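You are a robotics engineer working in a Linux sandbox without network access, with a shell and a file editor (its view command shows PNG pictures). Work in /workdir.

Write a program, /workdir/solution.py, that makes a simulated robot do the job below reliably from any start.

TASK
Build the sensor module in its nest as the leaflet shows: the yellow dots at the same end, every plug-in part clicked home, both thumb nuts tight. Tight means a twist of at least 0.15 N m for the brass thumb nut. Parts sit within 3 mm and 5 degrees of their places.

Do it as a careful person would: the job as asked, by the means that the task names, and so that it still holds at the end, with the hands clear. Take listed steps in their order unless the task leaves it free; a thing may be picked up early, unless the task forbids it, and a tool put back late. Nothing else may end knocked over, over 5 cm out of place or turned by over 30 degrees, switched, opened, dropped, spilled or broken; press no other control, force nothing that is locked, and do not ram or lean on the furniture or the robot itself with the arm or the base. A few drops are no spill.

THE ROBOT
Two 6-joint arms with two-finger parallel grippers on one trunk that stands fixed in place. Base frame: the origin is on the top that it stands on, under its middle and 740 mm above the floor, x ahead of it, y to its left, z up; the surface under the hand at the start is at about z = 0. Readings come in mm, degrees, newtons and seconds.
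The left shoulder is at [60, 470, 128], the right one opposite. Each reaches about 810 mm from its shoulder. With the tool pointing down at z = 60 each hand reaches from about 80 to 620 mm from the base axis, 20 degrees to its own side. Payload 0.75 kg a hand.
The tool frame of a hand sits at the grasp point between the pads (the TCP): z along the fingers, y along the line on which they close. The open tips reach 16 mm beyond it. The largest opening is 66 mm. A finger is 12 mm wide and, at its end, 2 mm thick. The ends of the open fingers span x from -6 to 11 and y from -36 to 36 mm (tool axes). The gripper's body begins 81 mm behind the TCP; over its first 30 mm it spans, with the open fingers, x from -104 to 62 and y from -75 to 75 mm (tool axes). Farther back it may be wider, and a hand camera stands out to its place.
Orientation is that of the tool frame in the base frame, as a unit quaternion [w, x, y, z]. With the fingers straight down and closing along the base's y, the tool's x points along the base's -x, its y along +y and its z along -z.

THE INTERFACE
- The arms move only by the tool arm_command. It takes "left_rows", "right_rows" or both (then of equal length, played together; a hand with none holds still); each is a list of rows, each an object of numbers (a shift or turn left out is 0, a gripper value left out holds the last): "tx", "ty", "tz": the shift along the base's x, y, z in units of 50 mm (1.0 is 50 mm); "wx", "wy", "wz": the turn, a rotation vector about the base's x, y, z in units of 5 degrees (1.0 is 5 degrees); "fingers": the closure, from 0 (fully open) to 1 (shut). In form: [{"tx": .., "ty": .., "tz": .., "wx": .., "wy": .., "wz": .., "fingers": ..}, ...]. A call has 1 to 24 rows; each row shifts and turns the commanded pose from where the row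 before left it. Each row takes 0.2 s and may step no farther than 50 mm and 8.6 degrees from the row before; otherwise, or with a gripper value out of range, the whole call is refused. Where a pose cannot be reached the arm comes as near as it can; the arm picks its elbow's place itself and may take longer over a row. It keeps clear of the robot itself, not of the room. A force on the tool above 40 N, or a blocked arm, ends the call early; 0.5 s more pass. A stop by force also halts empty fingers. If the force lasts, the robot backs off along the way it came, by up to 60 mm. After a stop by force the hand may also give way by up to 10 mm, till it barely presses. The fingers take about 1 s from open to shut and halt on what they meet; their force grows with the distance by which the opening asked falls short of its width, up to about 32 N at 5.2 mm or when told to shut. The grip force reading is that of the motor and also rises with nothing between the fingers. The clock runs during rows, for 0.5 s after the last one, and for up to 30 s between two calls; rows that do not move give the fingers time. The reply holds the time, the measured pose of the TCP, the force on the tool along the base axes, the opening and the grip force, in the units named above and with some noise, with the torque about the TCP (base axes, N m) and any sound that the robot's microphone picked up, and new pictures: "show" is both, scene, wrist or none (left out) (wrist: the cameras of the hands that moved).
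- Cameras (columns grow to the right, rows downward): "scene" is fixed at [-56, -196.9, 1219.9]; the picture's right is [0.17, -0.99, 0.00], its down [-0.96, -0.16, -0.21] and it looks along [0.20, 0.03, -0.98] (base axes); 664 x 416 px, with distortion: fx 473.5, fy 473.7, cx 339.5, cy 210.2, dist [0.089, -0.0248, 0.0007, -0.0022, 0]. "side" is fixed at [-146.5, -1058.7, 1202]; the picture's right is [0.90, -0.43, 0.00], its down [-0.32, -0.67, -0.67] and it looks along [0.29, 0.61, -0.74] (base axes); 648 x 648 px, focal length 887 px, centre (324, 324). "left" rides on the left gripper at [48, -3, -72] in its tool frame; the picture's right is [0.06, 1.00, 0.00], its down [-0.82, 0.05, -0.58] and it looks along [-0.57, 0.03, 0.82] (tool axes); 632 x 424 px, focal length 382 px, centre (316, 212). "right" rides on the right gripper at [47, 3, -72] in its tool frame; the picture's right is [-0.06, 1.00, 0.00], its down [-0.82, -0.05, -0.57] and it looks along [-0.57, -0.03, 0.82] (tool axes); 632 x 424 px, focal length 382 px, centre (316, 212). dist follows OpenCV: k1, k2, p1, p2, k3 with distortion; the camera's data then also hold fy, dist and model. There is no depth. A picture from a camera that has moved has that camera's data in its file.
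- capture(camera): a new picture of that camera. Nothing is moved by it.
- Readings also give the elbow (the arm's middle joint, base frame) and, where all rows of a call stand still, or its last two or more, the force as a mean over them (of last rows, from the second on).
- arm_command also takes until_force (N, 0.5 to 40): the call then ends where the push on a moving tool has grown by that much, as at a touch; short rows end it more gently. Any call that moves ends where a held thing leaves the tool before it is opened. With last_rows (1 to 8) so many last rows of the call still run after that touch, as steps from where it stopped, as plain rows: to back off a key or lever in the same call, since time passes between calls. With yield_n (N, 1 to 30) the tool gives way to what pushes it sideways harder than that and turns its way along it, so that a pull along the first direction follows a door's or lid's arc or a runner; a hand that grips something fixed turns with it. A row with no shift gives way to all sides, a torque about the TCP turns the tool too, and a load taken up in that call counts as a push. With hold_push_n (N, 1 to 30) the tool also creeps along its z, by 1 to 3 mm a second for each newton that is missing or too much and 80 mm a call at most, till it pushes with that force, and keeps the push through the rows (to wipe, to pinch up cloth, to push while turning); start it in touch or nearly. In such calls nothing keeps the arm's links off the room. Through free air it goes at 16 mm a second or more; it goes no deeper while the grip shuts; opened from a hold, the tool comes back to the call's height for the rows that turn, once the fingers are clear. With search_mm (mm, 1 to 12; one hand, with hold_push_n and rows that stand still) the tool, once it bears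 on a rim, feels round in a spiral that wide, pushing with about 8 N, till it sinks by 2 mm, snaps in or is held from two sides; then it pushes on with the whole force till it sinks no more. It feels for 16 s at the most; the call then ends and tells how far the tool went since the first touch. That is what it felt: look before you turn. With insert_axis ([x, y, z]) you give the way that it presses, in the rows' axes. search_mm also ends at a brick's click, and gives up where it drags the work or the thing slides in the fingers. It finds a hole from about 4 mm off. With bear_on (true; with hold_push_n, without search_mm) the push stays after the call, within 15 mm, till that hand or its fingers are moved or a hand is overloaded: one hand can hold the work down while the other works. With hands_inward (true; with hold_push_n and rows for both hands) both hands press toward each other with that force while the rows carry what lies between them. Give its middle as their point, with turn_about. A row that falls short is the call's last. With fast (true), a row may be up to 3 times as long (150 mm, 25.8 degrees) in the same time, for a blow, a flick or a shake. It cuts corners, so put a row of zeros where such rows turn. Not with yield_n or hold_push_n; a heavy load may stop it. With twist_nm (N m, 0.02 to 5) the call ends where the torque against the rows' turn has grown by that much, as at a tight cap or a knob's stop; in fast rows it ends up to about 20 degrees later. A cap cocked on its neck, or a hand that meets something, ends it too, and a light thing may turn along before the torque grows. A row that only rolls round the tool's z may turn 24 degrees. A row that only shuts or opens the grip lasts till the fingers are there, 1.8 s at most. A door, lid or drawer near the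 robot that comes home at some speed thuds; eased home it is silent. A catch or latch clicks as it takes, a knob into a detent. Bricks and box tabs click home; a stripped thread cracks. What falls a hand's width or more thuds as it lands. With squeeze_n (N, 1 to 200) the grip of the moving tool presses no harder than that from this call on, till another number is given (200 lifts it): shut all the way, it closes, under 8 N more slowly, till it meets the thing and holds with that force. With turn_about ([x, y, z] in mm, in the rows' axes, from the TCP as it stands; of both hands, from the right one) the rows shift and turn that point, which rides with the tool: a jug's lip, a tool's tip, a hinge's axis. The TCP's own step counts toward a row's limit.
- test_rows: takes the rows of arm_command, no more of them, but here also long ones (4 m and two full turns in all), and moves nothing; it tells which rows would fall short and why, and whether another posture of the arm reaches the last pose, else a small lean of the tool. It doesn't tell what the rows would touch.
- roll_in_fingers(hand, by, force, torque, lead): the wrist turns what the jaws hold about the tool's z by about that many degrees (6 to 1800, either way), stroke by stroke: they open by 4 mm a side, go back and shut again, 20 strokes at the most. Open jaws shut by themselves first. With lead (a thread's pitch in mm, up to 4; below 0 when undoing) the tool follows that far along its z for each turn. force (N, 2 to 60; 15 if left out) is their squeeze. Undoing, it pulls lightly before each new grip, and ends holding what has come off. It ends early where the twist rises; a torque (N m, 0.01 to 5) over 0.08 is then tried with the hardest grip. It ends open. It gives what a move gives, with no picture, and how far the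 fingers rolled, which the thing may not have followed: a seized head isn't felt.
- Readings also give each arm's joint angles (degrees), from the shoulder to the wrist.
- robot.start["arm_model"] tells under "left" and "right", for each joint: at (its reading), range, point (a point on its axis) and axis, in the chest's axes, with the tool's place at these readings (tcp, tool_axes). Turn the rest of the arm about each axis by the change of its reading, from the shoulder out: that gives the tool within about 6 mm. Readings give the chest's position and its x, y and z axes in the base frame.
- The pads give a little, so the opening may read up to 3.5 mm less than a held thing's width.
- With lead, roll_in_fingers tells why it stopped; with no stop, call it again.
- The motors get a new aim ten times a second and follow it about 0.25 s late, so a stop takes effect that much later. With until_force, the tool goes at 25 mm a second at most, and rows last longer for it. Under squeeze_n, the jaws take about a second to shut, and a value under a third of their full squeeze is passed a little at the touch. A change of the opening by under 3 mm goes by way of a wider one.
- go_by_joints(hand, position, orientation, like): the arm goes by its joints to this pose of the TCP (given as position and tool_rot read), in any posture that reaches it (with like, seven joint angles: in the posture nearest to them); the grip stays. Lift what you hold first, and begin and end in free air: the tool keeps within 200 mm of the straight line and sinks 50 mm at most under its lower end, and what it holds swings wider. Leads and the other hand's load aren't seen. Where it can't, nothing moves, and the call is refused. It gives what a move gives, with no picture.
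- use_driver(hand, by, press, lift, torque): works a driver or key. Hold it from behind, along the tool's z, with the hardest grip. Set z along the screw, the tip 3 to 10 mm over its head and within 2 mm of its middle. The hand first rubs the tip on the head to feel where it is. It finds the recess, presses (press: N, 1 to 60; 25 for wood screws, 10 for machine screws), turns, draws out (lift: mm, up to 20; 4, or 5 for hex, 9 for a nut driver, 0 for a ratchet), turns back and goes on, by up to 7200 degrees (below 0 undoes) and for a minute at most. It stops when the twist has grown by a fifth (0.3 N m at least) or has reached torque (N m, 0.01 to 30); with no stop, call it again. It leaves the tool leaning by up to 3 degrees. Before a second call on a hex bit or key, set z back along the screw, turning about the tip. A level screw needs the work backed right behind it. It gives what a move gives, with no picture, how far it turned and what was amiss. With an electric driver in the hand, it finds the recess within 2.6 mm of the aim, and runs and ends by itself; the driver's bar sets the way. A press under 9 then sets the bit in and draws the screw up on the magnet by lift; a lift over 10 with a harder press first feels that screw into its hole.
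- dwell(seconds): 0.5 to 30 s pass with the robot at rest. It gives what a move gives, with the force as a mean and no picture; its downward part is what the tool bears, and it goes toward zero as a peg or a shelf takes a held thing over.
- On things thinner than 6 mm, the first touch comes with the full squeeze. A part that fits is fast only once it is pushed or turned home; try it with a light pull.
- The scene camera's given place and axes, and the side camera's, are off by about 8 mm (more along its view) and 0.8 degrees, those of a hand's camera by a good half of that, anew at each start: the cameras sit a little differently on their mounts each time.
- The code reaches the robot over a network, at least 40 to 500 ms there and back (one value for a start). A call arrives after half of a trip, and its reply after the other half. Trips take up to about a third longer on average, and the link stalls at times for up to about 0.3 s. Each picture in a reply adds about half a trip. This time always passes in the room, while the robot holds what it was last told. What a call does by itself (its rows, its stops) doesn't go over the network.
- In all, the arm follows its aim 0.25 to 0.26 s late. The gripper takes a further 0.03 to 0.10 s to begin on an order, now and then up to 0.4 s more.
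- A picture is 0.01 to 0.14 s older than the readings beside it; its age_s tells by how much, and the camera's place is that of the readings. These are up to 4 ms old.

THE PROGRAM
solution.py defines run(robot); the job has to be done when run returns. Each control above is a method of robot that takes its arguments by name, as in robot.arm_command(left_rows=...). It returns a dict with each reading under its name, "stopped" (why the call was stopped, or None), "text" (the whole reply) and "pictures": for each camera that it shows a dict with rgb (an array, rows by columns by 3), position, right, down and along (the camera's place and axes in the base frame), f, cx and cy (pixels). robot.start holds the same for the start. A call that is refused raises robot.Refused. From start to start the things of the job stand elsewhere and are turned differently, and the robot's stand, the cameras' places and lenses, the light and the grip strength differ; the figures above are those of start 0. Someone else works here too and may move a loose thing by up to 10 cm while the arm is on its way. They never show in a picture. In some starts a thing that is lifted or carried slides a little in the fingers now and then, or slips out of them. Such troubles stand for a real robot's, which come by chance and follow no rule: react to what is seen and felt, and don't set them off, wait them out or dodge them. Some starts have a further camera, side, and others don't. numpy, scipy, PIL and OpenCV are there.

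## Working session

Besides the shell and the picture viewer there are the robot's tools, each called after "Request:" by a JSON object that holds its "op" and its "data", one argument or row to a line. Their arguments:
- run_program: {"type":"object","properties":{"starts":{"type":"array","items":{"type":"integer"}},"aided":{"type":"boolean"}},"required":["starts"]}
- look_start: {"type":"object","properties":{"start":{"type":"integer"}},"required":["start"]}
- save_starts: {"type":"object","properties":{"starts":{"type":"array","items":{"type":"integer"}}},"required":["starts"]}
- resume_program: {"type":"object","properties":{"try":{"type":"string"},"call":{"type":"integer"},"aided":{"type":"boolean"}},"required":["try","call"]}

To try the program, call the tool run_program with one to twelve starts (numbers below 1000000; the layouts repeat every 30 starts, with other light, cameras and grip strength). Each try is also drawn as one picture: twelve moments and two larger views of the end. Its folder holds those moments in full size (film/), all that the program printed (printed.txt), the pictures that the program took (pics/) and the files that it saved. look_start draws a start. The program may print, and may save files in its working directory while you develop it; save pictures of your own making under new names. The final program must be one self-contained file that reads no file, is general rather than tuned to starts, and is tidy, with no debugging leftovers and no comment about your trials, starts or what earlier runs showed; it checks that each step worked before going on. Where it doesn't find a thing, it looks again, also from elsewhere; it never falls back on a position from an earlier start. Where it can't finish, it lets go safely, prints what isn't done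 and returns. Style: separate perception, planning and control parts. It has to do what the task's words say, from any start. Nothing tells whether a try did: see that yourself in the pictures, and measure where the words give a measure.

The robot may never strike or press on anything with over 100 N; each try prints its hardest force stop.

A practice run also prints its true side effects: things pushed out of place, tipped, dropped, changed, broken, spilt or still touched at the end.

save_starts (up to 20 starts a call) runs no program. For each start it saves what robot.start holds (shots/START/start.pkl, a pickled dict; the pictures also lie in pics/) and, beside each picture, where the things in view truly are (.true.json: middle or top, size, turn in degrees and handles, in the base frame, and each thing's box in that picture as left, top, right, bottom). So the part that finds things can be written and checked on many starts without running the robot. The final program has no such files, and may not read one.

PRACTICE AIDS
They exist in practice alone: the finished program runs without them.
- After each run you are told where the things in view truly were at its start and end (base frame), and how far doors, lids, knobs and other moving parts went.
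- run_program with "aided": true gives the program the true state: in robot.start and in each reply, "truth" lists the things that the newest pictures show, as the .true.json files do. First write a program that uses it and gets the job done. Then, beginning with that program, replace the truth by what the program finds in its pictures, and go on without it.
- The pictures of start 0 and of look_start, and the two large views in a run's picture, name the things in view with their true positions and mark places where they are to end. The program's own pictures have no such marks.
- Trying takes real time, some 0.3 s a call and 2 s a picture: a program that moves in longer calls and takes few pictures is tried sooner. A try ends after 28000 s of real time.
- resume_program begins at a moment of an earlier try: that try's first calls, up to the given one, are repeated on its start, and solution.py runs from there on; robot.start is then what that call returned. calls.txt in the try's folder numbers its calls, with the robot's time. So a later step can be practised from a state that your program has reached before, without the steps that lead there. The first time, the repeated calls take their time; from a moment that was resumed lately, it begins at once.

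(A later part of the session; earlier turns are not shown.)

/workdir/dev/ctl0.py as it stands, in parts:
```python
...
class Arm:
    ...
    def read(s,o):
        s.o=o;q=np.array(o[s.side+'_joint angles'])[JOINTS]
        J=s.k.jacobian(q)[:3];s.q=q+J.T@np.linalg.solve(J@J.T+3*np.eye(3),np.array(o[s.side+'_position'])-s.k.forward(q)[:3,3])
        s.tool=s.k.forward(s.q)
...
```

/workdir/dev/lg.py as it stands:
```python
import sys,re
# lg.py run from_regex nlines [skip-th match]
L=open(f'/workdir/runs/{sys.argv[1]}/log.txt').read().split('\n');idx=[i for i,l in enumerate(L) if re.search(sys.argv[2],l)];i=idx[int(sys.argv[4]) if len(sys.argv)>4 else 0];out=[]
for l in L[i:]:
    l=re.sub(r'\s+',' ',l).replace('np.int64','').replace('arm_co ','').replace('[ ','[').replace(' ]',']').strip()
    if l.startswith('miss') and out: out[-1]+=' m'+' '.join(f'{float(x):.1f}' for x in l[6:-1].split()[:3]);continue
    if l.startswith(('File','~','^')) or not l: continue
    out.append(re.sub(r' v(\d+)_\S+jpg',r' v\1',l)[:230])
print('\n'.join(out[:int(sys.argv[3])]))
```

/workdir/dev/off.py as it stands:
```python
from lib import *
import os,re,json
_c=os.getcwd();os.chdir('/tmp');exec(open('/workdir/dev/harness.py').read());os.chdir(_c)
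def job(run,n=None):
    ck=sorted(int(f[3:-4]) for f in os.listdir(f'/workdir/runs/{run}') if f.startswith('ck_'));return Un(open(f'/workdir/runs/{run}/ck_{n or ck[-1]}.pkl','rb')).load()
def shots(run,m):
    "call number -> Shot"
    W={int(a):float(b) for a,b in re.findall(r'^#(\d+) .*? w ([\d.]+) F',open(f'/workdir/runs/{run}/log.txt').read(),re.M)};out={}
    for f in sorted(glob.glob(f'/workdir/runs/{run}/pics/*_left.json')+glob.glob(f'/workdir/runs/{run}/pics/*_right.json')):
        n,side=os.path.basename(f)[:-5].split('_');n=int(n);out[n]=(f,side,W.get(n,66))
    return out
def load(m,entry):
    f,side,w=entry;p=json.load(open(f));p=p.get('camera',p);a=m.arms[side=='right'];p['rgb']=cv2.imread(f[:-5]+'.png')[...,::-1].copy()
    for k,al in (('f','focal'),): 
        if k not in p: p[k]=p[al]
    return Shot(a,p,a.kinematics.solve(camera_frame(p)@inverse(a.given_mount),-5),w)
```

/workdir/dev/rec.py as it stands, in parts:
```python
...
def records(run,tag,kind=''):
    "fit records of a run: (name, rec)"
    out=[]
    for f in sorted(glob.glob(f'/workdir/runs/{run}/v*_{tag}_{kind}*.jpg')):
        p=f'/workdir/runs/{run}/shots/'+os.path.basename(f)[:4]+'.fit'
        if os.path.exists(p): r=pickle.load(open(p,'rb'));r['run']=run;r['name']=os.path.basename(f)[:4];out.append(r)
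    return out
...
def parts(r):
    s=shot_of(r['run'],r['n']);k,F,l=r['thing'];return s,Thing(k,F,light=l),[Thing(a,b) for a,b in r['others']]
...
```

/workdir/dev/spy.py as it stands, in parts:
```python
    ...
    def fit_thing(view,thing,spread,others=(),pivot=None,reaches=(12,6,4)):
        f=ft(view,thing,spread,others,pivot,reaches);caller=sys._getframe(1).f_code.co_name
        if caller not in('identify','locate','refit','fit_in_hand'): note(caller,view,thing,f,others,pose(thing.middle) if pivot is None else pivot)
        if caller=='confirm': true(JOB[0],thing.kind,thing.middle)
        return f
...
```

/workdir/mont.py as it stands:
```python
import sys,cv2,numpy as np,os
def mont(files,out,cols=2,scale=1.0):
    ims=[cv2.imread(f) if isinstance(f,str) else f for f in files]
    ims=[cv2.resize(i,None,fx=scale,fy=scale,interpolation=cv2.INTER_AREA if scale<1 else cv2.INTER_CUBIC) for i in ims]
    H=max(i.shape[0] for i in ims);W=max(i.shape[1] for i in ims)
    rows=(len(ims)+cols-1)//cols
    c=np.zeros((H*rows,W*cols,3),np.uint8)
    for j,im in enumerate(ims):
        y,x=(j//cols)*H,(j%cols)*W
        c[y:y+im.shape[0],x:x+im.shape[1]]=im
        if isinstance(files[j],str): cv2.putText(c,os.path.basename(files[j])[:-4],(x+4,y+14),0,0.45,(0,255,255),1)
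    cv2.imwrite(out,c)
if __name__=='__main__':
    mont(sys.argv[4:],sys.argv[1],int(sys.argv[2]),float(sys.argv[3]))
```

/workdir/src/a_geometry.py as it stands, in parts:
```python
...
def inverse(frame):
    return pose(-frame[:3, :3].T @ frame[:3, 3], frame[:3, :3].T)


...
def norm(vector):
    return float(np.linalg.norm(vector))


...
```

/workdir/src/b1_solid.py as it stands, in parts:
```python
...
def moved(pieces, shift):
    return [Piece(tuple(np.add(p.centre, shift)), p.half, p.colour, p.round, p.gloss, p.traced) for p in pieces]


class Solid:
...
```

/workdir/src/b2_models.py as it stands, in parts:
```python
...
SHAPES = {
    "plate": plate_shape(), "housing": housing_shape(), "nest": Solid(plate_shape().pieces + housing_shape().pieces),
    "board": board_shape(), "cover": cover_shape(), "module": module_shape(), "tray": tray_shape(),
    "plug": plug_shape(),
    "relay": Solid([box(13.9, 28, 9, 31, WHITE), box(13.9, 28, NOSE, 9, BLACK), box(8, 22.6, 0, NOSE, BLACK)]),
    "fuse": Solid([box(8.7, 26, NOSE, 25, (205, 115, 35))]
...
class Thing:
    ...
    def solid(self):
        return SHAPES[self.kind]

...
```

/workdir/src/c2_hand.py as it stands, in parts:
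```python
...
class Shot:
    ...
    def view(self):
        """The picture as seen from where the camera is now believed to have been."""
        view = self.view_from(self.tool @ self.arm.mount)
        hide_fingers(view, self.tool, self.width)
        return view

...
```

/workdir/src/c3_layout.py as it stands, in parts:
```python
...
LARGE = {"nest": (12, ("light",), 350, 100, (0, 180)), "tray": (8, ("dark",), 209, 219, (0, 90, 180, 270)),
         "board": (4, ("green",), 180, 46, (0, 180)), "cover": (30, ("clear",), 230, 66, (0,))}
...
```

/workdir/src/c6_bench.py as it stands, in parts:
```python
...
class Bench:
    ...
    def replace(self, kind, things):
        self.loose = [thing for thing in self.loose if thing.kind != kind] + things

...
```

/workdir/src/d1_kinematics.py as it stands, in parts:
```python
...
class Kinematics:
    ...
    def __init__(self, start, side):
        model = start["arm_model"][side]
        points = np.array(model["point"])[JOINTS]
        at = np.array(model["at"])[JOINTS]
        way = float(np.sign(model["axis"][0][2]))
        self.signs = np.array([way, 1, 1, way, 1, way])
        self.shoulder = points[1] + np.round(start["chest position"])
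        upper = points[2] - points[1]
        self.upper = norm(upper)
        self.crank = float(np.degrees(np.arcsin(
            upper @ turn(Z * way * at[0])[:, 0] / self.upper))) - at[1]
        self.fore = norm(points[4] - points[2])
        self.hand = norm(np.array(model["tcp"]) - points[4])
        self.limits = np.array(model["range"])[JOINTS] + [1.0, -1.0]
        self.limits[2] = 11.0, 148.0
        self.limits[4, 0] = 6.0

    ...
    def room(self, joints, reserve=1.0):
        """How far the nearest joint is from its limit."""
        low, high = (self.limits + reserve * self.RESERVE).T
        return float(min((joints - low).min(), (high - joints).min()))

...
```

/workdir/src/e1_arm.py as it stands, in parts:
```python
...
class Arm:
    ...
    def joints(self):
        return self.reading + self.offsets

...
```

```bash
cd /workdir && python3 - <<'P'
def sub(f,a,b,n=1):
    s=open(f).read(); assert s.count(a)>=1,(f,a); open(f,'w').write(s.replace(a,b,n))
f='src/d1_kinematics.py'
sub(f,'11.0, 148.0','11.0, 156.0')
sub(f,'''        """How far the nearest joint is from its limit."""
        low, high = (self.limits + reserve * self.RESERVE).T
''','''        """How far the nearest joint is from its limit; with the shoulder leaning back, the elbow may fold less."""
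        low, high = (self.limits + reserve * self.RESERVE).T
        high[2] -= min(max(-26 - joints[1], 0), 8)
''')
P
python3 dev/lg.py 027_start21 '===== board' 44 | cut -c1-170;  grep -n "sight board\|=====\|SETBACK" runs/027_start21/log.txt | cut -c1-120 | sed -n 5,30p
```

```text
===== board t202 cpu30 real265 rss373
#94 t208.1 l r24 [283.5 576.5 300.4] w 25.7 F [12. 5. 8.]
#95 t210.9 r r11 [130.9 -381.3 239.6] w 65.9 F [5. 4. 8.]
inspected board ('[167.4 -326.4 4.4] tilt1.8 yaw169.7', 0.0) was [167. -327. 8.] v022
TRUE [173.0, -326.0, 7.0] tilt 2 yaw 170.0 [0.0, 14.0]
plan right 1 20 [104. -88. 0.] tilt0.0 yaw30.0 cost2.4+0.6 open43,43 tilt18,20 cpu0.4
#96 t214.9 r r13 [184.8 -328.1 42.8] w 42.9 F [-0. 1. 8.]
fit refit board sup0.60 n750 [2.2 2. -0.2 0.3 0.7 -0.] v023
#97 t216.2 r r2 [187.7 -326.1 35.3] w 42.9 F [-9. -6. 2.] m-0.5 0.2 0.7
#98 t217.2 r r2 [187.7 -326.5 20.3] w 42.9 F [1. 1. 8.] m-0.5 -0.3 1.2
#99 t218.2 r r2 [187.8 -326.3 19.8] w 42.9 F [-10. -7. 10.] m-0.4 -0.1 0.7
#100 t219.4 r r1 [188.9 -325.5 20.] w 27.7 F [-4. -3. 10.]
#101 t220.8 r r4 [185.9 -327.4 48.3] w 27.7 F [1. -1. -12.]
fit hand board sup0.55 n745 [-1. -0.1 0.1 -0.1 0.3 0.] v024
#102 t226.7 r r24 [147.5 -149.2 119.7] w 27.7 F [-2. -12. -2.]
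#103 t229.2 r r10 [83.9 -94.3 41.3] w 27.7 F [-1. 3. 6.]
fit hand board sup0.55 n743 [-0.1 -0. 0.1 -0.1 0.1 -0.1] v025
#104 t230.6 r r2 [84.2 -94. 22.8] w 27.7 F [-1. 2. 6.] m-1.1 -1.5 0.9
#105 t231.6 r r2 [84.6 -93.3 21.8] w 27.7 F [0. -13. 2.] m-0.7 -0.8 -0.1
#106 t232.5 r r2 [85.7 -91.2 19.1] w 27.7 F [-3. 3. 14.] m0.5 1.4 2.7
#107 t234.4 r r1 [85.8 -91.1 19.1] w 42.5 F [-1. 3. 1.]
#108 t236.0 r r5 [87.3 -92.1 46.1] w 42.5 F [1. -0. -10.]
plan left 0 0 final cost0.0+0.0 open43,43 tilt0,0 cpu0.0
#109 t241.7 r r24 [355.3 -436.6 240.9] w 42.5 F [1. 0. -8.]
#110 t244.1 r r9 [284. -577.2 299.4] w 42.5 F [2. 1. -8.]
#111 t249.2 l r22 [268.8 3.9 132.] w 65.5 F [3. -5. 7.]
fit sight housing sup0.73 n567 [0.9 -0.7 1.2 -0. 0. 0.] v026
#112 t254.1 l r20 [101.5 -92.4 38.7] w 42.5 F [1. -6. 6.]
fit refit board sup0.67 n810 [1.5 -9. 1.9 -0.2 0.6 1.2] v027
#113 t255.5 l r2 [101.5 -100.7 33.] w 42.5 F [-2. 32. -3.] m0.4 0.9 -1.6
#114 t256.5 l r2 [100.6 -101.2 33.] w 42.5 F [-3. 32. -3.] m-0.5 0.3 -1.6
#115 t257.4 l r2 [101. -101.8 22.1] w 42.5 F [0. -7. 7.] m-0.1 -0.3 1.5
#116 t258.7 l r1 [101.3 -101.9 20.6] w 27.7 F [2. -16. 10.]
#117 t260.6 l r6 [101.5 -100.8 46.8] w 27.7 F [0. 4. -10.]
fit hand board sup0.63 n851 [0.1 0. -0.3 -0.1 0.2 -0.2] v028
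#118 t266.1 l r22 [267. 2.6 80.5] w 27.7 F [1. -5. 6.]
fit hand board sup0.51 n853 [-0.2 -0. 0.2 -0.1 -0.3 -0.] v029
#119 t267.5 l r2 [268.3 3.5 71.9] w 27.7 F [2. -5. 7.] m0.0 0.6 0.1
#120 t268.7 l r2 [268.1 3.1 70.1] w 27.7 F [-10. 19. -2.] m-0.2 0.2 -1.7
#121 t269.7 l r2 [268.4 2.3 74.7] w 27.7 F [-4. 6. -9.] m0.1 -0.6 2.9
#122 t271.1 l r4 [268.8 2.4 62.] w 27.7 F [1. -5. 6.] m0.6 -0.5 0.2
ENTER (0, 0) True [0.6 -0.5 0.2]
#123 t272.3 l r3 [269. 2.4 61.6] w 27.7 F [-7. 12. 5.] m0.8 -0.5 -0.1
#124 t273.7 l r1 [269. 2.4 61.6] w 43.7 F [0. -1. 0.]
183:===== board t202 cpu30 real265 rss373
245:===== red card t276 cpu34 real346 rss374
269:  fit sight board sup0.56 n490 [ 1.8 -0.8  1.3  0.  -0.1  0. ] v035_sight_board.jpg
287:  fit sight board sup0.57 n558 [ 1.5  0.   1.4  0.1 -0.1 -0. ] v036_sight_board.jpg
292:===== blue card t312 cpu38 real391 rss374
314:  fit sight board sup0.58 n315 [ 1.8  0.2  1.2  0.1 -0.1 -0. ] v042_sight_board.jpg
334:  fit sight board sup0.52 n441 [ 1.7 -0.1  1.1  0.1 -0.1  0. ] v043_sight_board.jpg
339:===== yellow card t343 cpu41 real434 rss374
362:  fit sight board sup0.41 n663 [ 1.5 -1.4  1.3 -0.3 -0.  -0. ] v049_sight_board.jpg
378:  fit sight board sup0.47 n757 [ 1.8 -1.6  1.6 -0.4 -0.1  0. ] v050_sight_board.jpg
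383:===== relay t378 cpu44 real490 rss374
403:  fit sight board sup0.51 n338 [ 1.2 -1.5  1.3 -0.3  0.1  0.1] v056_sight_board.jpg
423:  fit sight board sup0.48 n434 [ 1.6 -2.   0.9 -0.1 -0.   0.1] v057_sight_board.jpg
428:===== fuse t408 cpu48 real533 rss374
450:  fit sight board sup0.48 n366 [ 1.5 -4.   1.1 -0.6  0.  -0.3] v063_sight_board.jpg
464:  fit sight board sup0.17 n403 [-0.6  0.9  1.5  0.1  0.1 -0.7] v064_sight_board.jpg
465:SETBACK the place of the fuse isn't seen
502:  fit sight board sup0.07 n409 [ 0.7  1.9 -0.1  0.  -0.  -0.1] v068_sight_board.jpg
503:SETBACK the place of the fuse isn't seen
531:  fit sight board sup0.09 n390 [ 0.2  0.4 -0.4 -0.1 -0.  -0.5] v072_sight_board.jpg
532:SETBACK the place of the fuse isn't seen
544:===== fuse t555 cpu61 real731 rss374
564:  fit sight board sup0.10 n391 [-4.  -0.6  0.  -0.  -0.  -0.8] v076_sight_board.jpg
565:SETBACK the place of the fuse isn't seen
601:  fit sight board sup0.13 n375 [-3.1 -2.6 -0.7 -0.1  0.  -1.9] v080_sight_board.jpg
602:SETBACK the place of the fuse isn't seen
```

```bash
cd /workdir && sed -n '236,244p;448,465p' runs/027_start21/log.txt | cut -c1-170 | sed 's/  */ /g'; python3 mont.py /tmp/m.png 2 0.6 runs/027_start21/v030* runs/027_start21/v035* runs/027_start21/v063* runs/027_start21/v064*
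```

```text
 miss [ 0.56 -0.49 0.23 -0.09 -0.16 0.02] H
 ENTER (0, 0) True [ 0.6 -0.5 0.2]
#123 t272.3 arm_co l r3 [269. 2.4 61.6] w 27.7 F [-7. 12. 5.] 
 miss [ 0.77 -0.53 -0.15 -0.07 0.06 -0.03] H
#124 t273.7 arm_co l r1 [269. 2.4 61.6] w 43.7 F [ 0. -1. 0.] 
#125 t275.5 arm_co l r6 [270.8 3.2 86.8] w 43.7 F [-2. 1. -9.] 
 fit confirm board sup0.57 n793 [ 1. 0.1 -0.1 -0. -0.5 0. ] v030_confirm_board.jpg
 TRUE [271.0, 0.0, 47.0] tilt 0 yaw -90.0 [42.0, 51.0]
CHECKPOINT 125 red card
#210 t435.5 arm_co l r7 [267.2 41.7 83.6] w 25.0 F [ 3. -2. 6.] 
 follow l0.71
 fit sight board sup0.48 n366 [ 1.5 -4. 1.1 -0.6 0. -0.3] v063_sight_board.jpg
#211 t437.5 arm_co l r2 [268.2 38.5 75. ] w 25.0 F [-6. 10. 3.] 
 miss [ 0.57 0.93 -0.56 -0.13 -0.39 0.25]
#212 t438.5 arm_co l r2 [268.4 37.8 74.1] w 25.0 F [-9. 12. 0.] 
 miss [ 0.74 0.24 -1.45 0.26 0.1 0.29]
#213 t439.5 arm_co l r2 [266.9 37.2 74.9] w 25.0 F [ 5. -9. -7.] 
 miss [-0.76 -0.36 -0.59 0. 0.21 -0.2 ]
#214 t440.9 arm_co l r4 [268.8 36.4 72.5] w 25.0 F [ 3. -0. 8.] 
 miss [ 1.21 -1.19 5.48 -0.43 -0.46 0.07] H
#215 t445.5 arm_co l r20 [268.8 36.3 71.3] w 25.0 F [ 1. 7. 10.] 
 miss [ 1.23 -1.26 4.34 -0.49 -0.29 -0.18] H
 ENTER (0, 0) False [ 1.2 -1.3 4.3]
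#216 t447.3 arm_co l r6 [267.4 37.1 80.7] w 25.0 F [ -1. -1. -12.] 
 follow l0.92
 fit sight board sup0.17 n403 [-0.6 0.9 1.5 0.1 0.1 -0.7] v064_sight_board.jpg
SETBACK the place of the fuse isn't seen
```

View /tmp/m.png

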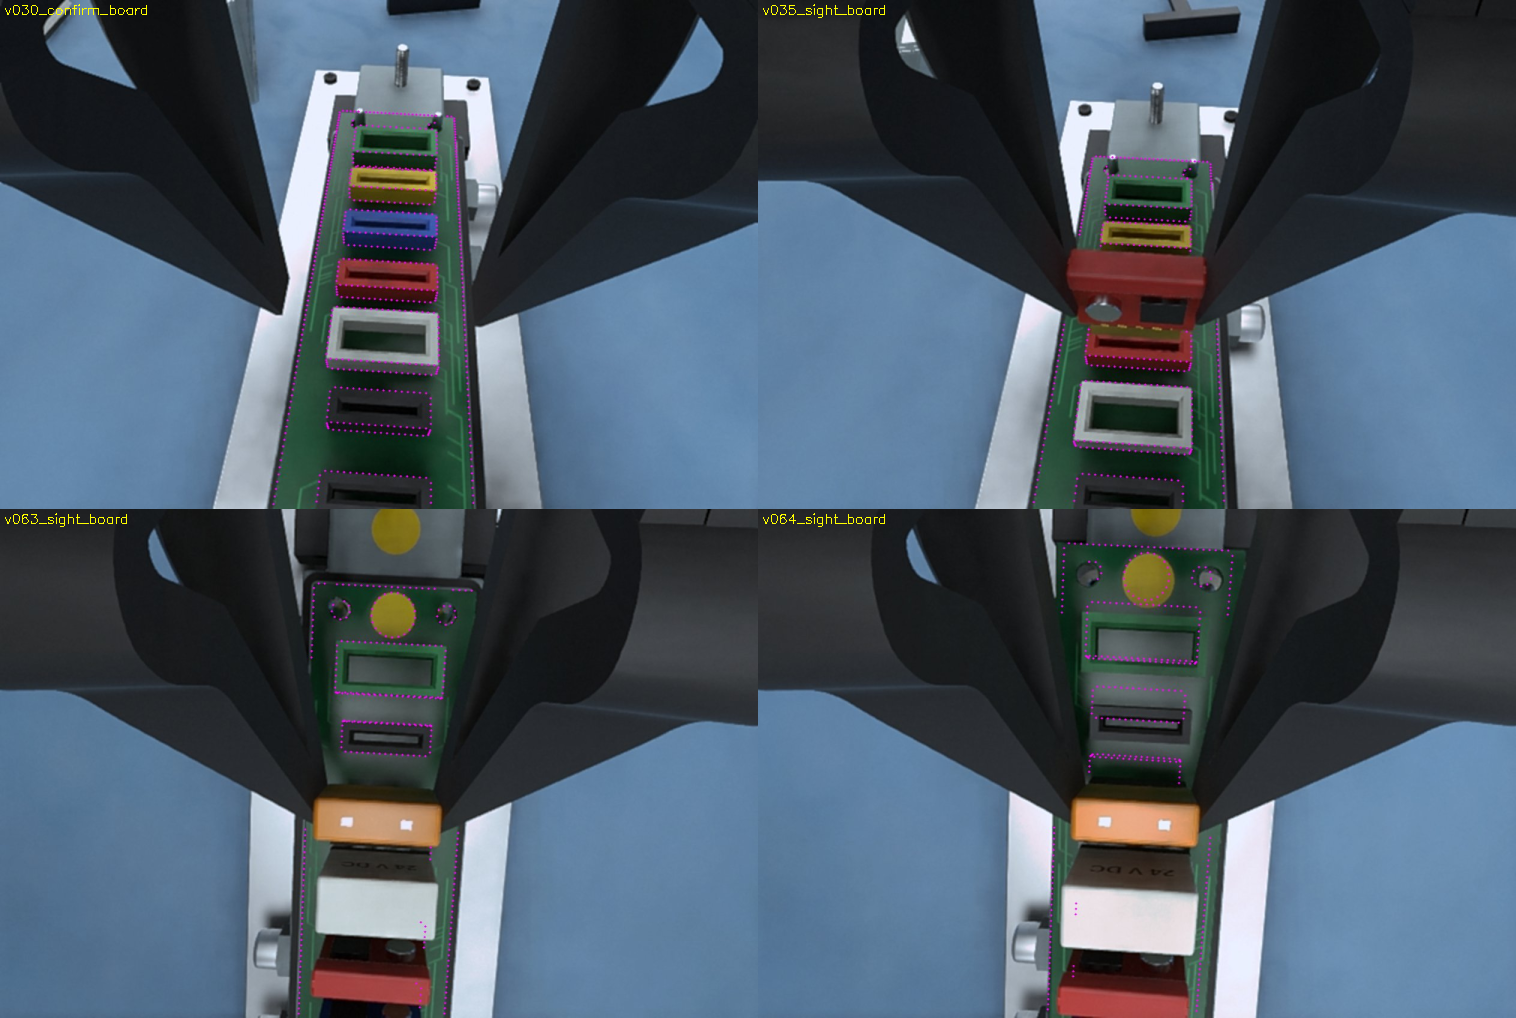

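```bash
cd /workdir && cat dev/ins.py; python3 dev/ins.py 027 'fuse|plug|relay|card' | cut -c1-210
```

```text
# table of insertions
import sys,glob,re
rows=[]
for f in sorted(glob.glob(f'/workdir/runs/{sys.argv[1]}*/log.txt')):
    L=[re.sub(r'\s+',' ',l).strip() for l in open(f)];cur=None;run=f.split('/')[-2].split('start')[1]
    for i,l in enumerate(L):
        if l.startswith('====='): kind=' '.join(l.split()[1:3]) if 'card' in l else l.split()[1];moves=0;cur=None
        if l.startswith('plan'):
            moves+=1;cur=None
            if 'final' in l: w=l.split();cur=dict(kind=kind,run=run,arm=w[1][0],ang=w[3],tilt=re.search(r'tilt(\S+)',l)[1],moves=moves,ev=[]);rows.append(cur)
        if cur:
            if l.startswith('fit sight'): cur['ev'].append('s'+re.search(r'sup0?(\S+)',l)[1])
            if l.startswith('#') and ' r20 ' in l and cur['ev']: cur['ev'].append('rub')
            if l.startswith('ENTER'): cur['ev'].append(('+' if 'True' in l else '-')+re.sub(r'\[ ','[',l[l.index('['):]))
            if 'heard' in l: cur['ev'].append(l.split('heard:')[1].strip()[:8].upper())
            if l.startswith('follow') and 'MOVED' in l: cur['ev'].append('M'+re.sub(r'\[ ','[',l[l.index('['):]))
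            if l.startswith('LEAN'): cur['ev'].append('L'+l[5:]+('/T'+L[i+1].split('tilt ')[1].split()[0] if 'tilt ' in L[i+1] else ''))
            if l.startswith('fit confirm'): cur['ev'].append('c'+re.search(r'sup0?(\S+)',l)[1]+(' T'+L[i+1].split('tilt ')[1].split()[0] if 'tilt ' in L[i+1] else ''));cur=None
            elif l.startswith('SETBACK'): cur['ev'].append('!'+l[8:][-22:]);cur=None
for r in sorted(rows,key=lambda r:r['kind'].split()[-1]):
    if len(sys.argv)<3 or re.search(sys.argv[2],r['kind']): print(r['kind'][:4],r['run'],r['arm'],r['ang'],'t'+r['tilt'],'m%d'%r['moves'],' '.join(r['ev'])[:170])
red  15 l -20 t20,20 m1 s.49 +[-0.5 -0.4 2.9] SNAP s.47 L-2.4/T0
blue 15 l -30 t30,30 m1 s.50 rub -[-0.9 -1.6 4.3] s.31 rub SNAP -[0.4 -1.4 5.5] s.29 L4.5/T2
yell 15 l 30 t30,30 m1 s.52 rub SNAP +[2.6 -1.2 3.6] s.48 L0.2/T1
red  18 l 20 t20,20 m1 s.57 rub +[0.4 -0.6 3.4] SNAP s.61 L-0.8/T0
blue 18 l 30 t30,30 m1 s.60 rub +[0.8 -2.1 2.7] SNAP s.60 L0.4/T1
yell 18 l 30 t30,30 m1 M[-0.5 3. 0. ] s.59 rub -[0.8 -1.9 4.7] s.22 SNAP rub +[1.8 -0.8 -0.7] s.60 L0.6/T1
red  19 l 0 t0,0 m1 s.63 SNAP +[-0.2 -0.1 0.3] s.65 L-0.5/T0
blue 19 l 0 t0,0 m1 s.61 +[0.1 0.2 1.1] SNAP s.56 L-1.6/T1
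yell 19 l 10 t10,10 m1 s.43 rub +[0.4 0.6 2.1] SNAP s.48 L-1.4/T1
red  21 l 0 t0,0 m1 s.56 +[-0.2 -0.5 3.1] SNAP s.57 L-0.9/T1
blue 21 l 0 t0,0 m1 s.58 +[0.1 -1.5 2.6] SNAP s.52 L-0.0/T1
yell 21 l 10 t10,10 m1 s.41 rub SNAP +[0.3 0.1 -0.6] s.47 L-2.0/T2
red  22 l 20 t20,20 m1 s.60 +[-0. -0.6 2.9] SNAP s.62 L-1.0/T1
blue 22 l 20 t20,20 m1 M[0. 2. 0.] s.60 rub +[-0.2 0.2 3.2] SNAP s.60 L-1.7/T1
yell 22 l 30 t30,30 m1 s.65 rub +[-0.1 -1.4 3.2] SNAP s.66 L-0.2/T0
red  23 l 0 t0,0 m1 s.58 +[0.1 -0.9 0.9] SNAP s.61 L0.7/T1
blue 23 l 0 t0,0 m1 s.57 +[-0.5 0.1 2.8] SNAP s.54 L-0.5/T1
yell 23 l 10 t10,10 m1 s.47 +[0.3 0.4 2.4] SNAP s.50 L-1.3/T1
red  28 l 20 t20,20 m1 s.53 rub SNAP STO +[0.2 -0. 0.6] s.56 L-1.2/T1
blue 28 l 20 t20,20 m1 s.52 rub +[2.5 -1.9 2.2] SNAP STO s.50 L0.3/T1
yell 28 l 30 t30,30 m1 s.56 rub +[2.8 -1.9 3.3] s.19 !yellow card isn't seen
fuse 15 l 42 t48,42 m2 s.53 rub +[0.8 -2.5 3.3] SNAP s.50 L0.3/T1
fuse 15 l 48 t42,48 m1 s.55 rub +[0.3 -1.7 3.3] SNAP s.51 L-0.1/T1
fuse 18 l 48 t42,48 m1 s.52 +[0.4 0.2 3.1] SNAP s.48 L0.9/T1
fuse 18 l 42 t48,42 m1 s.50 rub -[2.5 -2.6 2.5] s.22 SNAP rub -[1.1 -1.8 6.1] s.48 L0.5/T1
fuse 19 l 48 t42,48 m2 s.53 rub +[1.2 -1.6 2.5] SNAP s.47 L1.9/T1
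fuse 19 l 42 t48,42 m1 s.55 +[-0.1 -2. 3.1] SNAP s.49 L1.3/T0
fuse 21 l 42 t48,42 m1 s.48 rub -[1.2 -1.3 4.3] s.17 !of the fuse isn't seen
fuse 21 l 42 t48,42 m3 s.07 !of the fuse isn't seen
fuse 21 l 48 t42,48 m5 s.09 !of the fuse isn't seen
fuse 21 l 48 t42,48 m1 s.10 !of the fuse isn't seen
fuse 21 l 42 t48,42 m3 s.13 !of the fuse isn't seen
fuse 21 l 48 t42,48 m5 s.09 !of the fuse isn't seen
fuse 22 l 42 t48,42 m1 s.45 rub +[0.2 -1.6 2. ] SNAP s.47 L2.1/T1
fuse 22 l 42 t48,42 m2 s.49 +[1.3 -0.5 3.2] SNAP s.54 L0.3/T1
fuse 23 l 48 t42,48 m2 s.53 rub +[1.3 -1.9 3.1] SNAP s.49 L0.3/T1
fuse 23 l 48 t42,48 m1 s.53 +[-0.3 -1.1 2.8] SNAP s.49 L0.3/T2
fuse 28 l 42 t48,42 m2 M[0.5 2. 0. ] s.00 !of the fuse isn't seen
fuse 28 l 42 t48,42 m5 s.00 !of the fuse isn't seen
plug 15 l 10 t10,10 m2 s.64 rub +[0.1 -1.1 1.3] SNAP s.66 L-0.9/T0
plug 15 r -20 t20,20 m1 s.22 rub -[2.3 3.2 4.7] s.26 +[-0. 0.9 3.1] SNAP s.20 L9.7/T1 s.32 L-5.3/T8 s.27 L-0.8/T1
plug 18 l 10 t10,10 m2 s.35 rub +[1.6 -1.5 3. ] SNAP s.45 L-0.8/T0
plug 18 r 10 t10,10 m2 s.44 +[-0.1 0.5 2.7] SNAP s.44 L0.3/T1
plug 19 l 10 t10,10 m1 s.53 rub +[-0.2 -0.3 2.4] SNAP s.44 L1.1/T0
plug 19 l -10 t10,10 m1 s.45 rub SNAP +[0.5 -2.2 -0.7] s.59 L1.0/T1
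plug 21 l 20 t20,20 m1 s.06 !of the plug isn't seen
plug 21 l 0 t0,0 m3 s.07 !of the plug isn't seen
plug 22 l 10 t10,10 m1 M[-1. 3. 0.] s.47 +[0.4 -0.6 1.5] SNAP s.55 L0.5/T0
plug 22 r 10 t10,10 m2 s.49 rub +[1. -0.3 1.6] SNAP s.44 L0.3/T0
plug 23 l 10 t10,10 m2 s.39 +[1.2 0.3 2.9] SNAP s.49 L-0.5/T0
plug 23 l -10 t10,10 m1 s.64 SNAP +[0.2 -0.5 -0.6] s.63 L-0.0/T0
rela 15 l -20 t20,20 m1 s.38 +[0.3 -0.7 0.4] SNAP s.26 L-0.7/T1
rela 18 l 20 t20,20 m1 s.47 +[0.8 0.1 2.8] SNAP s.52 L-0.4/T1
rela 19 l 20 t20,20 m1 s.48 +[-0.7 -0.8 3.2] SNAP s.51 L0.9/T1
rela 21 l 0 t0,0 m1 s.51 +[1.1 -0.1 2.8] SNAP s.48 L-0.3/T0
rela 22 l 20 t20,20 m1 s.49 +[0.5 -0.5 2.3] SNAP s.50 L0.5/T0
rela 23 l 0 t0,0 m1 s.56 rub +[1.6 -0.8 1.7] SNAP s.50 L0.1/T0
rela 28 l 20 t20,20 m1 s.04 !f the relay isn't seen
rela 28 r 0 t0,0 m3 s.02 !f the relay isn't seen
rela 28 r 0 t0,0 m5 M[0. 4. 0.] s.02 !f the relay isn't seen
```

```bash
cd /workdir && cat dev/pr.py; python3 dev/pr.py 027 | cut -c1-1500; python3 dev/ins.py 025 'fuse|plug|relay|card' | grep -e '-\[\|\] s\.' | cut -c1-200
```

```text
import sys,glob,re
for f in sorted(glob.glob(f'/workdir/runs/{sys.argv[1]}*/log.txt')):
    L=[re.sub(r'\s+',' ',l).strip() for l in open(f)];out=[]
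    for i,l in enumerate(L):
        if l.startswith('====='): kind=l.split()[1]
        if l.startswith('ENTER') and 'True' in l and kind not in('spacer','board','cover','nut'):
            s=kind[:2]+l[:-1].split()[-1] if l[-2]!=' ' else kind[:2]+l.split()[-2];j=i+1
            while L[j].startswith('#') and ' r2 ' in L[j] and L[j+1].endswith('H'):
                h=float(L[j+1][6:].replace(']','').split()[2]);s+=f' {h:.1f}'+('*' if 'snap' in L[j] else '');j+=2
            out.append(s)
    print(f.split('/')[-2][4:],' | '.join(out))
start15 re2.9 2.9 -0.1* | ye3.6 | re0.4 -0.3 -4.0* | fu3.3 3.0 1.2 -1.5* | fu3.3 2.7 1.4 -1.3* | pl1.3 1.3 -1.8* | pl3.1 2.8 2.2 0.1*
start16 
start17 
start18 re3.4 3.2 1.7 -1.4* | bl2.7 2.5 0.1* | ye-0.7 | re2.8 2.7 0.8 -1.6* | fu3.1 2.7 1.8 -2.0* | pl3. 2.8 1.4 -1.4* | pl2.7 2.4 1.3 -1.3*
start19 re0.3 | bl1.1 -0.4* | ye2.1 1.9 1.0 -1.0* | re3.2 3.0 1.6 -1.6* | fu2.5 1.8 -1.2* | fu3.1 1.6 -1.6* | pl2.4 2.3 -0.1* | pl-0.7
start21 re3.1 1.6 0.1* | bl2.6 2.4 1.9 -0.9* | ye-0.6 | re2.8 2.7 1.2 -1.5*
start22 re2.9 2.8 2.2 -1.5* | bl3.2 3.2 0.4* | ye3.2 3.1 2.7 0.0* | re2.3 2.0 1.1 -2.3* | fu2. 1.9 -1.2* | fu3.2 2.7 2.6 1.0 -2.0* | pl1.5 1.2 0.9 -2.1* | pl1.6 1.6 0.8 -1.3*
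start23 re0.9 0.6* | bl2.8 2.4 2.3 -1.0* | ye2.4 2.3 -0.4* | re1.7 1.4 1.3 -1.2* | fu3.1 2.3 -0.9* | fu2.8 1.4 -2.1* | pl2.9 2.6 1.5 -1.5* | pl-0.6
start28 re0.6 | bl2.2 1.8 1.5 1.5 -0.9* | ye3.3 3.6 3.4
yell 0 l 30 t34,30 m1 s.61 rub SNAP +[0.4 -2.1 2.7] s.58 L2.0/T2
red  10 l 20 t20,20 m1 M[0. 3. 0.] s.55 SNAP +[1.2 -0.7 1.7] s.58 L-1.0/T1
blue 10 l -20 t20,20 m1 M[1. 2. 0.] s.27 rub +[-0.5 -0.8 3.6] SNAP s.43 L1.4/T1
yell 10 l -30 t30,30 m1 s.34 rub -[0.2 -5.2 -2.4] s.40 rub +[1.8 -2.8 3.6] SNAP s.26 L-3.5/T0
red  11 l -10 t10,10 m1 s.56 SNAP +[-0.2 -0.7 0.3] s.52 L0.7/T1
blue 11 l -10 t10,10 m1 s.51 rub SNAP -[0.6 -4.9 -0.7] s.40 L1.0/T2
fuse 10 l 42 t48,42 m2 M[1.5 3. 0. ] s.43 +[0.7 -0.8 2.8] SNAP s.44 L1.1/T0
plug 0 l 10 t10,10 m1 M[0. 2. 0.] s.58 rub +[0.1 -0.9 1.6] SNAP s.48 L0.2/T0
plug 0 r 10 t10,10 m2 M[0. 3. 0.] s.38 +[0.2 0.5 3.1] SNAP s.44 L0.4/T0
plug 10 r 0 t0,0 m2 M[0. 0. -3.] s.65 rub SNAP +[1. -0.9 1.9] s.56 L3.2/T3
rela 10 l 20 t20,20 m1 s.46 rub +[0.6 -0.6 3.7] M[-1. 2. 0.] s.21 rub +[1.8 -0.2 -0.7] SNAP s.51 L-0.8/T1
rela 4 l 0 t0,0 m1 s.48 SNAP +[-0.2 0.1 -0.5] s.41 L7.2/T7 s.44 L0.6/T0
```

```bash
cd /workdir && python3 dev/lg.py 027_start15 '===== plug' 75 1 | grep -v "^#" | cut -c1-150; python3 dev/lg.py 027_start15 '===== plug' 75 2 | grep -v "^#" | cut -c1-150
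```

```text
===== plug t656 cpu72 real948 rss374
fit inspect tray sup0.72 n557 [0.1 0.1 -0.6 -0.2 0. -0.2] v086
inspected plug ('[311.7 102. -0.2] tilt0.1 yaw47.5', 0.23) was [312. 103. 11.] v087
TRUE [311.0, 104.0, 12.0] tilt 0 yaw -131.0 [0.0, 23.0]
plan right 0 -20 final cost0.6+1.0 open42,42 tilt20,20 cpu0.0
fit refit plug sup0.71 n240 [3.9 0.4 -0.8 0.2 -0.4 1.] v088
follow l0.86
fit hand plug sup0.65 n303 [-0.5 -0.1 0.1 0. 0.2 -0.1] v089
follow l0.76
fit sight board sup0.22 n372 [1.4 -2.9 0.5 0.2 0.1 -0.8] v090
ENTER (0, 0) False [2.3 3.2 4.7]
follow l0.87
fit sight board sup0.26 n344 [0.9 -1.8 1. 0.1 -0.1 -0.7] v091
ENTER (0, 0) True [-0. 0.9 3.1]
fit sight board sup0.20 n344 [0.6 2.4 1.5 0.1 0. -0.5] v092
fit lean_in_socket plug sup0.37 n238 [0.4 0.1 -0.1 1.5 9.7 0.1] v093
LEAN 9.7
TRUE [269.0, -168.0, 57.0] tilt 1 yaw -90.0 [45.0, 69.0]
fit sight board sup0.32 n378 [-0.1 0.5 1.3 0.1 -0.1 -0.4] v094
fit lean_in_socket plug sup0.45 n233 [0.4 -0.1 -0.4 0.2 -5.3 0.1] v095
LEAN -5.3
TRUE [268.0, -167.0, 57.0] tilt 8 yaw -90.0 [45.0, 70.0]
fit sight board sup0.27 n377 [0.1 -0.5 1.6 0.2 -0.2 -0.5] v096
fit lean_in_socket plug sup0.49 n238 [0.1 -0.2 -0.6 1.2 -0.8 0.1] v097
LEAN -0.8
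TRUE [268.0, -168.0, 57.0] tilt 1 yaw -90.0 [46.0, 69.0]
CHECKPOINT 340 cover
===== cover t724 cpu78 real1081 rss374
inspected cover ('[453.5 -474.9 1.9] tilt0.1 yaw125.2', 0.0) was [453. -473. 28.] v098
TRUE [458.0, -472.0, 28.0] tilt 0 yaw -54.0 [0.0, 55.0]
plan right 0 0 final cost0.0+0.1 open66,66 tilt0,0 cpu0.0
fit sight housing sup0.55 n374 [-0.5 0.1 0.6 0. 0. -0.1] v099Traceback (most recent call last):
  File "/workdir/dev/lg.py", line 3, in <module>
    L=open(f'/workdir/runs/{sys.argv[1]}/log.txt').read().split('\n');idx=[i for i,l in enumerate(L) if re.search(sys.argv[2],l)];i=idx[int(sys.argv[4]) if len(sys.argv)>4 else 0];out=[]
                                                                                                                                    ~~~^^^^^^^^^^^^^^^^^^^^^^^^^^^^^^^^^^^^^^^^^^^^
IndexError: list index out of range
```

```bash
cd /workdir && R=runs/027_start15; python3 mont.py /tmp/m.png 2 0.6 $R/v090* $R/v091* $R/v092* $R/v096*
```

```text
(no output)
```

View /tmp/m.png

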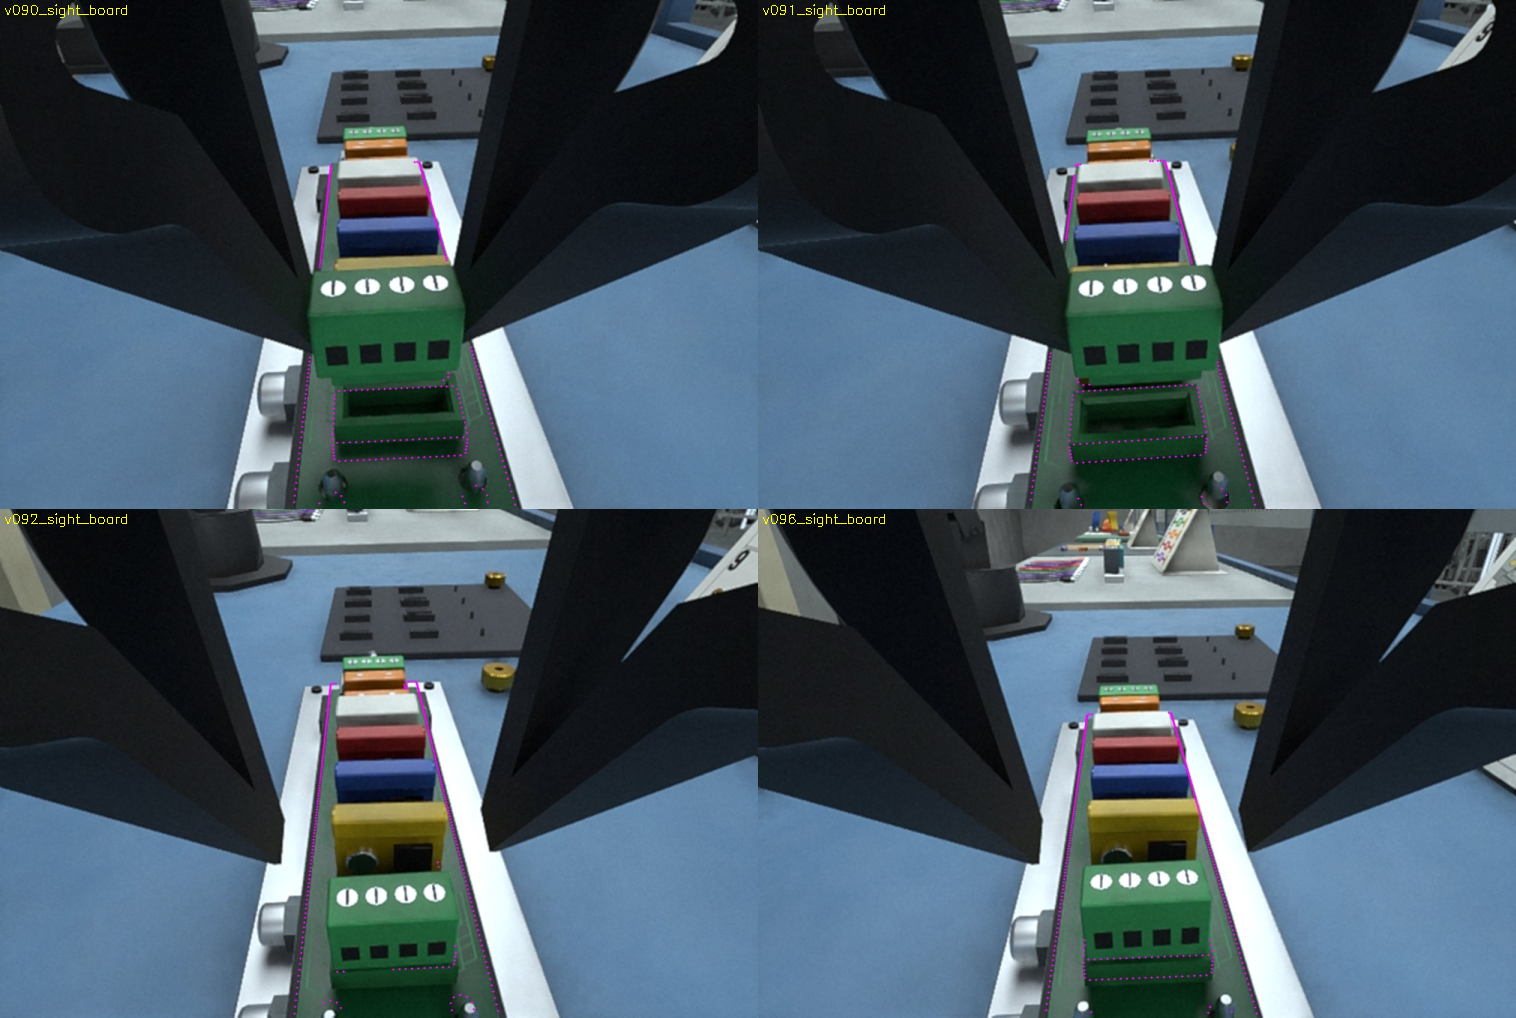

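```bash
cd /workdir/dev && cat > t55.py <<'P'
from rec import *
out=[];D=[]
for run in sorted(os.path.basename(d) for p in sys.argv[1:] for d in glob.glob(f'/workdir/runs/{p}*')):
    if run in('027_start21','027_start28'): continue
    line=[]
    for r in records(run,'sight','board'):
        s,t,o=parts(r);plug=[];rest=[]
        for x in o:
            L=inverse(t.frame)@x.frame
            (plug if x.kind!='spacer' and abs(L[2,3]-2.6)<1e-6 and abs(L[1,3])<1e-6 else rest).append(x)
        if len(plug)<2: continue
        if len(rest) and rest[-1].kind not in LARGE and rest[-1].frame[2,3]>45: rest[-1].light=.65
        SHAPES['grp']=Solid(t.solid.pieces+[p for x in plug for p in moved(x.solid.pieces,(inverse(t.frame)@x.frame)[:3,3])])
        v=s.view();pv=r['pivot'];sp=(2,2,1,.4,.4,.6)
        a=fit_thing(v,t,sp,plug+rest,pv,(16,8,4));b=fit_thing(v,Thing('grp',t.frame),sp,rest,pv,(16,8,4))
        da,db=[(f.frame@inverse(t.frame)@pv-pv)[:3,3] for f in(a,b)];D.append((a.support,b.support,*(db-da)))
        if a.support<.36 or norm(db-da)>.9: line.append(f"{r['name']}/{len(plug)} {a.support:.2f}{da.round(1)}>{b.support:.2f}{db.round(1)}")
    print(run[4:],*line,sep='\n   ')
D=np.array(D);G=D[D[:,0]>.45];print(len(D),len(G),G.mean(0),G.std(0),D[:,1].min())
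P
python3 t55.py 027 025_start1 025_start4| sed 's/\[ /[/g;s/  */ /g'
```

```text
start10
 v049/2 0.34[-1.2 -0.3 0.4]>0.40[-1.2 2.9 -0.3]
 v051/2 0.26[-0.7 1. -0.3]>0.37[-0.5 2.5 -0.2]
 v057/3 0.21[-1.2 0.8 3.1]>0.17[-1.1 0.6 2.9]
 v080/6 0.34[0.8 2. 0.1]>0.49[0.9 2.4 -1.1]
start11
start12
 v068/4 0.35[3.7 2. 1.6]>0.43[3.8 2. 1.4]
 v084/6 0.30[2.9 1.3 1.1]>0.50[2.8 1.3 0.7]
start14
start4
start15
 v051/2 0.52[-2.7 -1.4 7. ]>0.54[-2.6 -1.3 8. ]
 v052/2 0.48[-0.8 -2.5 6.5]>0.53[-0.7 -2.3 7.6]
 v059/3 0.26[1.1 -0.2 1.9]>0.39[1.1 1.4 1.7]
 v090/7 0.22[1.4 -2.9 0.5]>0.29[1.7 -0.4 1.5]
 v091/7 0.26[0.9 -1.8 1. ]>0.32[0.9 -1.8 1.2]
 v092/7 0.19[0.6 2.3 1.5]>0.33[0.7 -0.8 0.7]
 v094/7 0.32[-0.1 0.5 1.3]>0.35[-0. -1.5 1.1]
 v096/7 0.27[0.1 -0.6 1.6]>0.35[0.1 -0.4 0.5]
start16
start17
start18
 v048/2 0.22[-2.1 0.7 4.9]>0.21[-0.1 0.7 6. ]
 v068/5 0.22[-2.5 1.1 0.1]>0.14[-0.9 1.2 -1.1]
 v077/6 0.35[0.2 0.7 1.7]>0.48[0.3 1. 1.2]
start19
 v067/4 0.53[-0.6 0.4 0.8]>0.49[-0.6 0.2 1.7]
start22
start23
129 91 [0.52 0.51 0. -0.02 0.04] [0.05 0.05 0.04 0.11 0.31] 0.14099093499913745
```

```bash
cd /workdir && grep -v "^     miss\|^#\|follow" runs/027_start28/log.txt | sed 's/  */ /g' | cut -c1-150 | sed -n '2,62p'
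```

```text
===== spacer t70 cpu17 real108 rss375
 inspected spacer ('[178.4 -0.8 0. ] tilt0.0 yaw-0.0', 0.1) was [178. -2. 7.] v001_inspect_spacer.jpg
 TRUE [178.0, 2.0, 7.0] tilt 0 yaw 170.0 [0.0, 14.0]
 plan left 0 0 final cost0.0+1.0 open26,26 tilt0,0 cpu0.2
 fit refit spacer sup0.64 n88 [ 1.2 -0.4 0.2 -0. -0. -0. ] v002_refit_spacer.jpg
 fit hand spacer sup0.31 n107 [-0.2 0. 0.2 0. -0. -0. ] v003_hand_spacer.jpg
 fit sight housing sup0.58 n758 [ 0.7 1.1 -0. 0.1 0.3 0.1] v004_sight_housing.jpg
 ENTER (0, 0) True [ 0.6 0.4 11.9]
 fit confirm spacer sup0.37 n76 [ 0.8 -0.2 0.2 -0.1 0.1 0. ] v005_confirm_spacer.jpg
 TRUE [256.0, -17.0, 35.0] tilt 0 yaw 103.0 [28.0, 42.0]
CHECKPOINT 43 spacer
===== spacer t104 cpu20 real143 rss376
 inspected spacer ('[412.3 69.8 0. ] tilt0.1 yaw0.0', 0.08) was [411. 70. 7.] v006_inspect_spacer.jpg
 TRUE [410.0, 74.0, 7.0] tilt 0 yaw 175.0 [0.0, 14.0]
 plan left 0 0 final cost0.0+1.0 open26,26 tilt0,0 cpu0.3
 fit refit spacer sup0.58 n88 [-0.1 -0.2 0.4 -0. 0.1 -0. ] v007_refit_spacer.jpg
 fit hand spacer sup0.34 n105 [0.1 0.1 0.2 0. 0.1 0. ] v008_hand_spacer.jpg
 fit sight housing sup0.66 n776 [ 1.5 0.8 -0. -0.1 -0. 0. ] v009_sight_housing.jpg
 ENTER (0, 0) True [-0.1 -0.2 13.3]
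 fit confirm spacer sup0.37 n76 [-0.3 -0.4 0.2 0. 0.5 -0. ] v010_confirm_spacer.jpg
 TRUE [285.0, -18.0, 35.0] tilt 0 yaw 94.0 [28.0, 42.0]
CHECKPOINT 59 spacer
===== spacer t132 cpu24 real176 rss376
 inspected spacer ('[433.8 -78.7 -0. ] tilt0.1 yaw-0.0', 0.07) was [430. -76. 7.] v011_inspect_spacer.jpg
 TRUE [432.0, -73.0, 7.0] tilt 0 yaw -49.0 [0.0, 14.0]
 plan right 0 0 final cost0.0+2.5 open26,26 tilt0,0 cpu0.1
 fit refit spacer sup0.72 n90 [-2.3 2.6 0. 0.1 0.1 -0. ] v012_refit_spacer.jpg
 fit hand spacer sup0.40 n113 [-0.5 -0.1 -0.2 -0. 0.2 -0. ] v013_hand_spacer.jpg
 fit sight housing sup0.66 n385 [-0.3 1.1 0.7 0. 0.2 -0. ] v014_sight_housing.jpg
 ENTER (0, 0) True [ 0. -1. 13.8]
 fit confirm spacer sup0.40 n84 [ 0.6 -0.7 0. 0.1 0.2 -0. ] v015_confirm_spacer.jpg
 TRUE [256.0, -184.0, 35.0] tilt 0 yaw -89.0 [28.0, 42.0]
CHECKPOINT 74 spacer
===== spacer t164 cpu27 real211 rss376
 fit inspect tray sup0.71 n255 [ 1. -0.8 0.4 0. -0. 0.2] v016_inspect_tray.jpg
 inspected spacer ('[413.3 274.5 8. ] tilt0.0 yaw-0.0', 0.1) was [413. 275. 15.] v017_inspect_spacer.jpg
 TRUE [409.0, 280.0, 15.0] tilt 0 yaw -13.0 [8.0, 22.0]
 plan left 0 0 [104. -88. 0.] tilt0.0 yaw0.0 cost0.0+0.0 open26,26 tilt0,0 cpu1.4
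 fit refit spacer sup0.79 n88 [ 0.1 0.6 0.5 -0.1 -0.1 -0. ] v018_refit_spacer.jpg
 fit hand spacer sup0.55 n106 [-0. 0. -0.4 0.1 0.1 -0. ] v019_hand_spacer.jpg
 plan right 0 0 final cost0.0+2.5 open26,26 tilt0,0 cpu0.1
 fit refit spacer sup0.00 n90 [ 0. 0. 0. -0. 0. -0.] v020_refit_spacer.jpg
SETBACK the spacer isn't where it was seen
 fit inspect spacer sup0.00 n42 [-0. 0. -0. -0. 0. -0.] v021_inspect_spacer.jpg
 inspected spacer None was [104. -88. 7.] v022_inspect_spacer.jpg
 TRUE [45.0, -36.0, 7.0] tilt 0 yaw -62.0 [0.0, 14.0]
 fit inspect spacer sup0.00 n41 [ 0. 0. -0. 0. -0. -0.] v023_inspect_spacer.jpg
 inspected spacer None was [455. -40. 6.] v024_inspect_spacer.jpg
 TRUE [285.0, -18.0, 35.0] tilt 0 yaw 94.0 [28.0, 42.0]
 fit inspect spacer sup0.11 n24 [ 0. -2.7 -1.1 -0.7 -0.4 -0. ] v025_inspect_spacer.jpg
 inspected spacer None was [318. 65. 6.] v026_inspect_spacer.jpg
 TRUE [285.0, -18.0, 35.0] tilt 0 yaw 94.0 [28.0, 42.0]
SKIP spacer no spacer is to be seen
CHECKPOINT 139 board
===== board t324 cpu47 real386 rss377
 inspected board None was [ 278. -356. 15.] v027_inspect_board.jpg
 TRUE [279.0, -353.0, 17.0] tilt 34 yaw -2.0 [0.0, 33.0]
 inspected board ('[ 277.4 -360.8 11.1] tilt33.5 yaw-2.5', 0.0) was [ 278. -358. 14.] v028_inspect_board.jpg
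 TRUE [279.0, -353.0, 17.0] tilt 34 yaw -2.0 [0.0, 33.0]
 plan right 0 20 final cost3.2+0.6 open36,43 tilt39,20 cpu0.0
 fit sight housing sup0.73 n672 [-0.1 1.2 1.3 0.5 0.1 -0. ] v029_sight_housing.jpg
```

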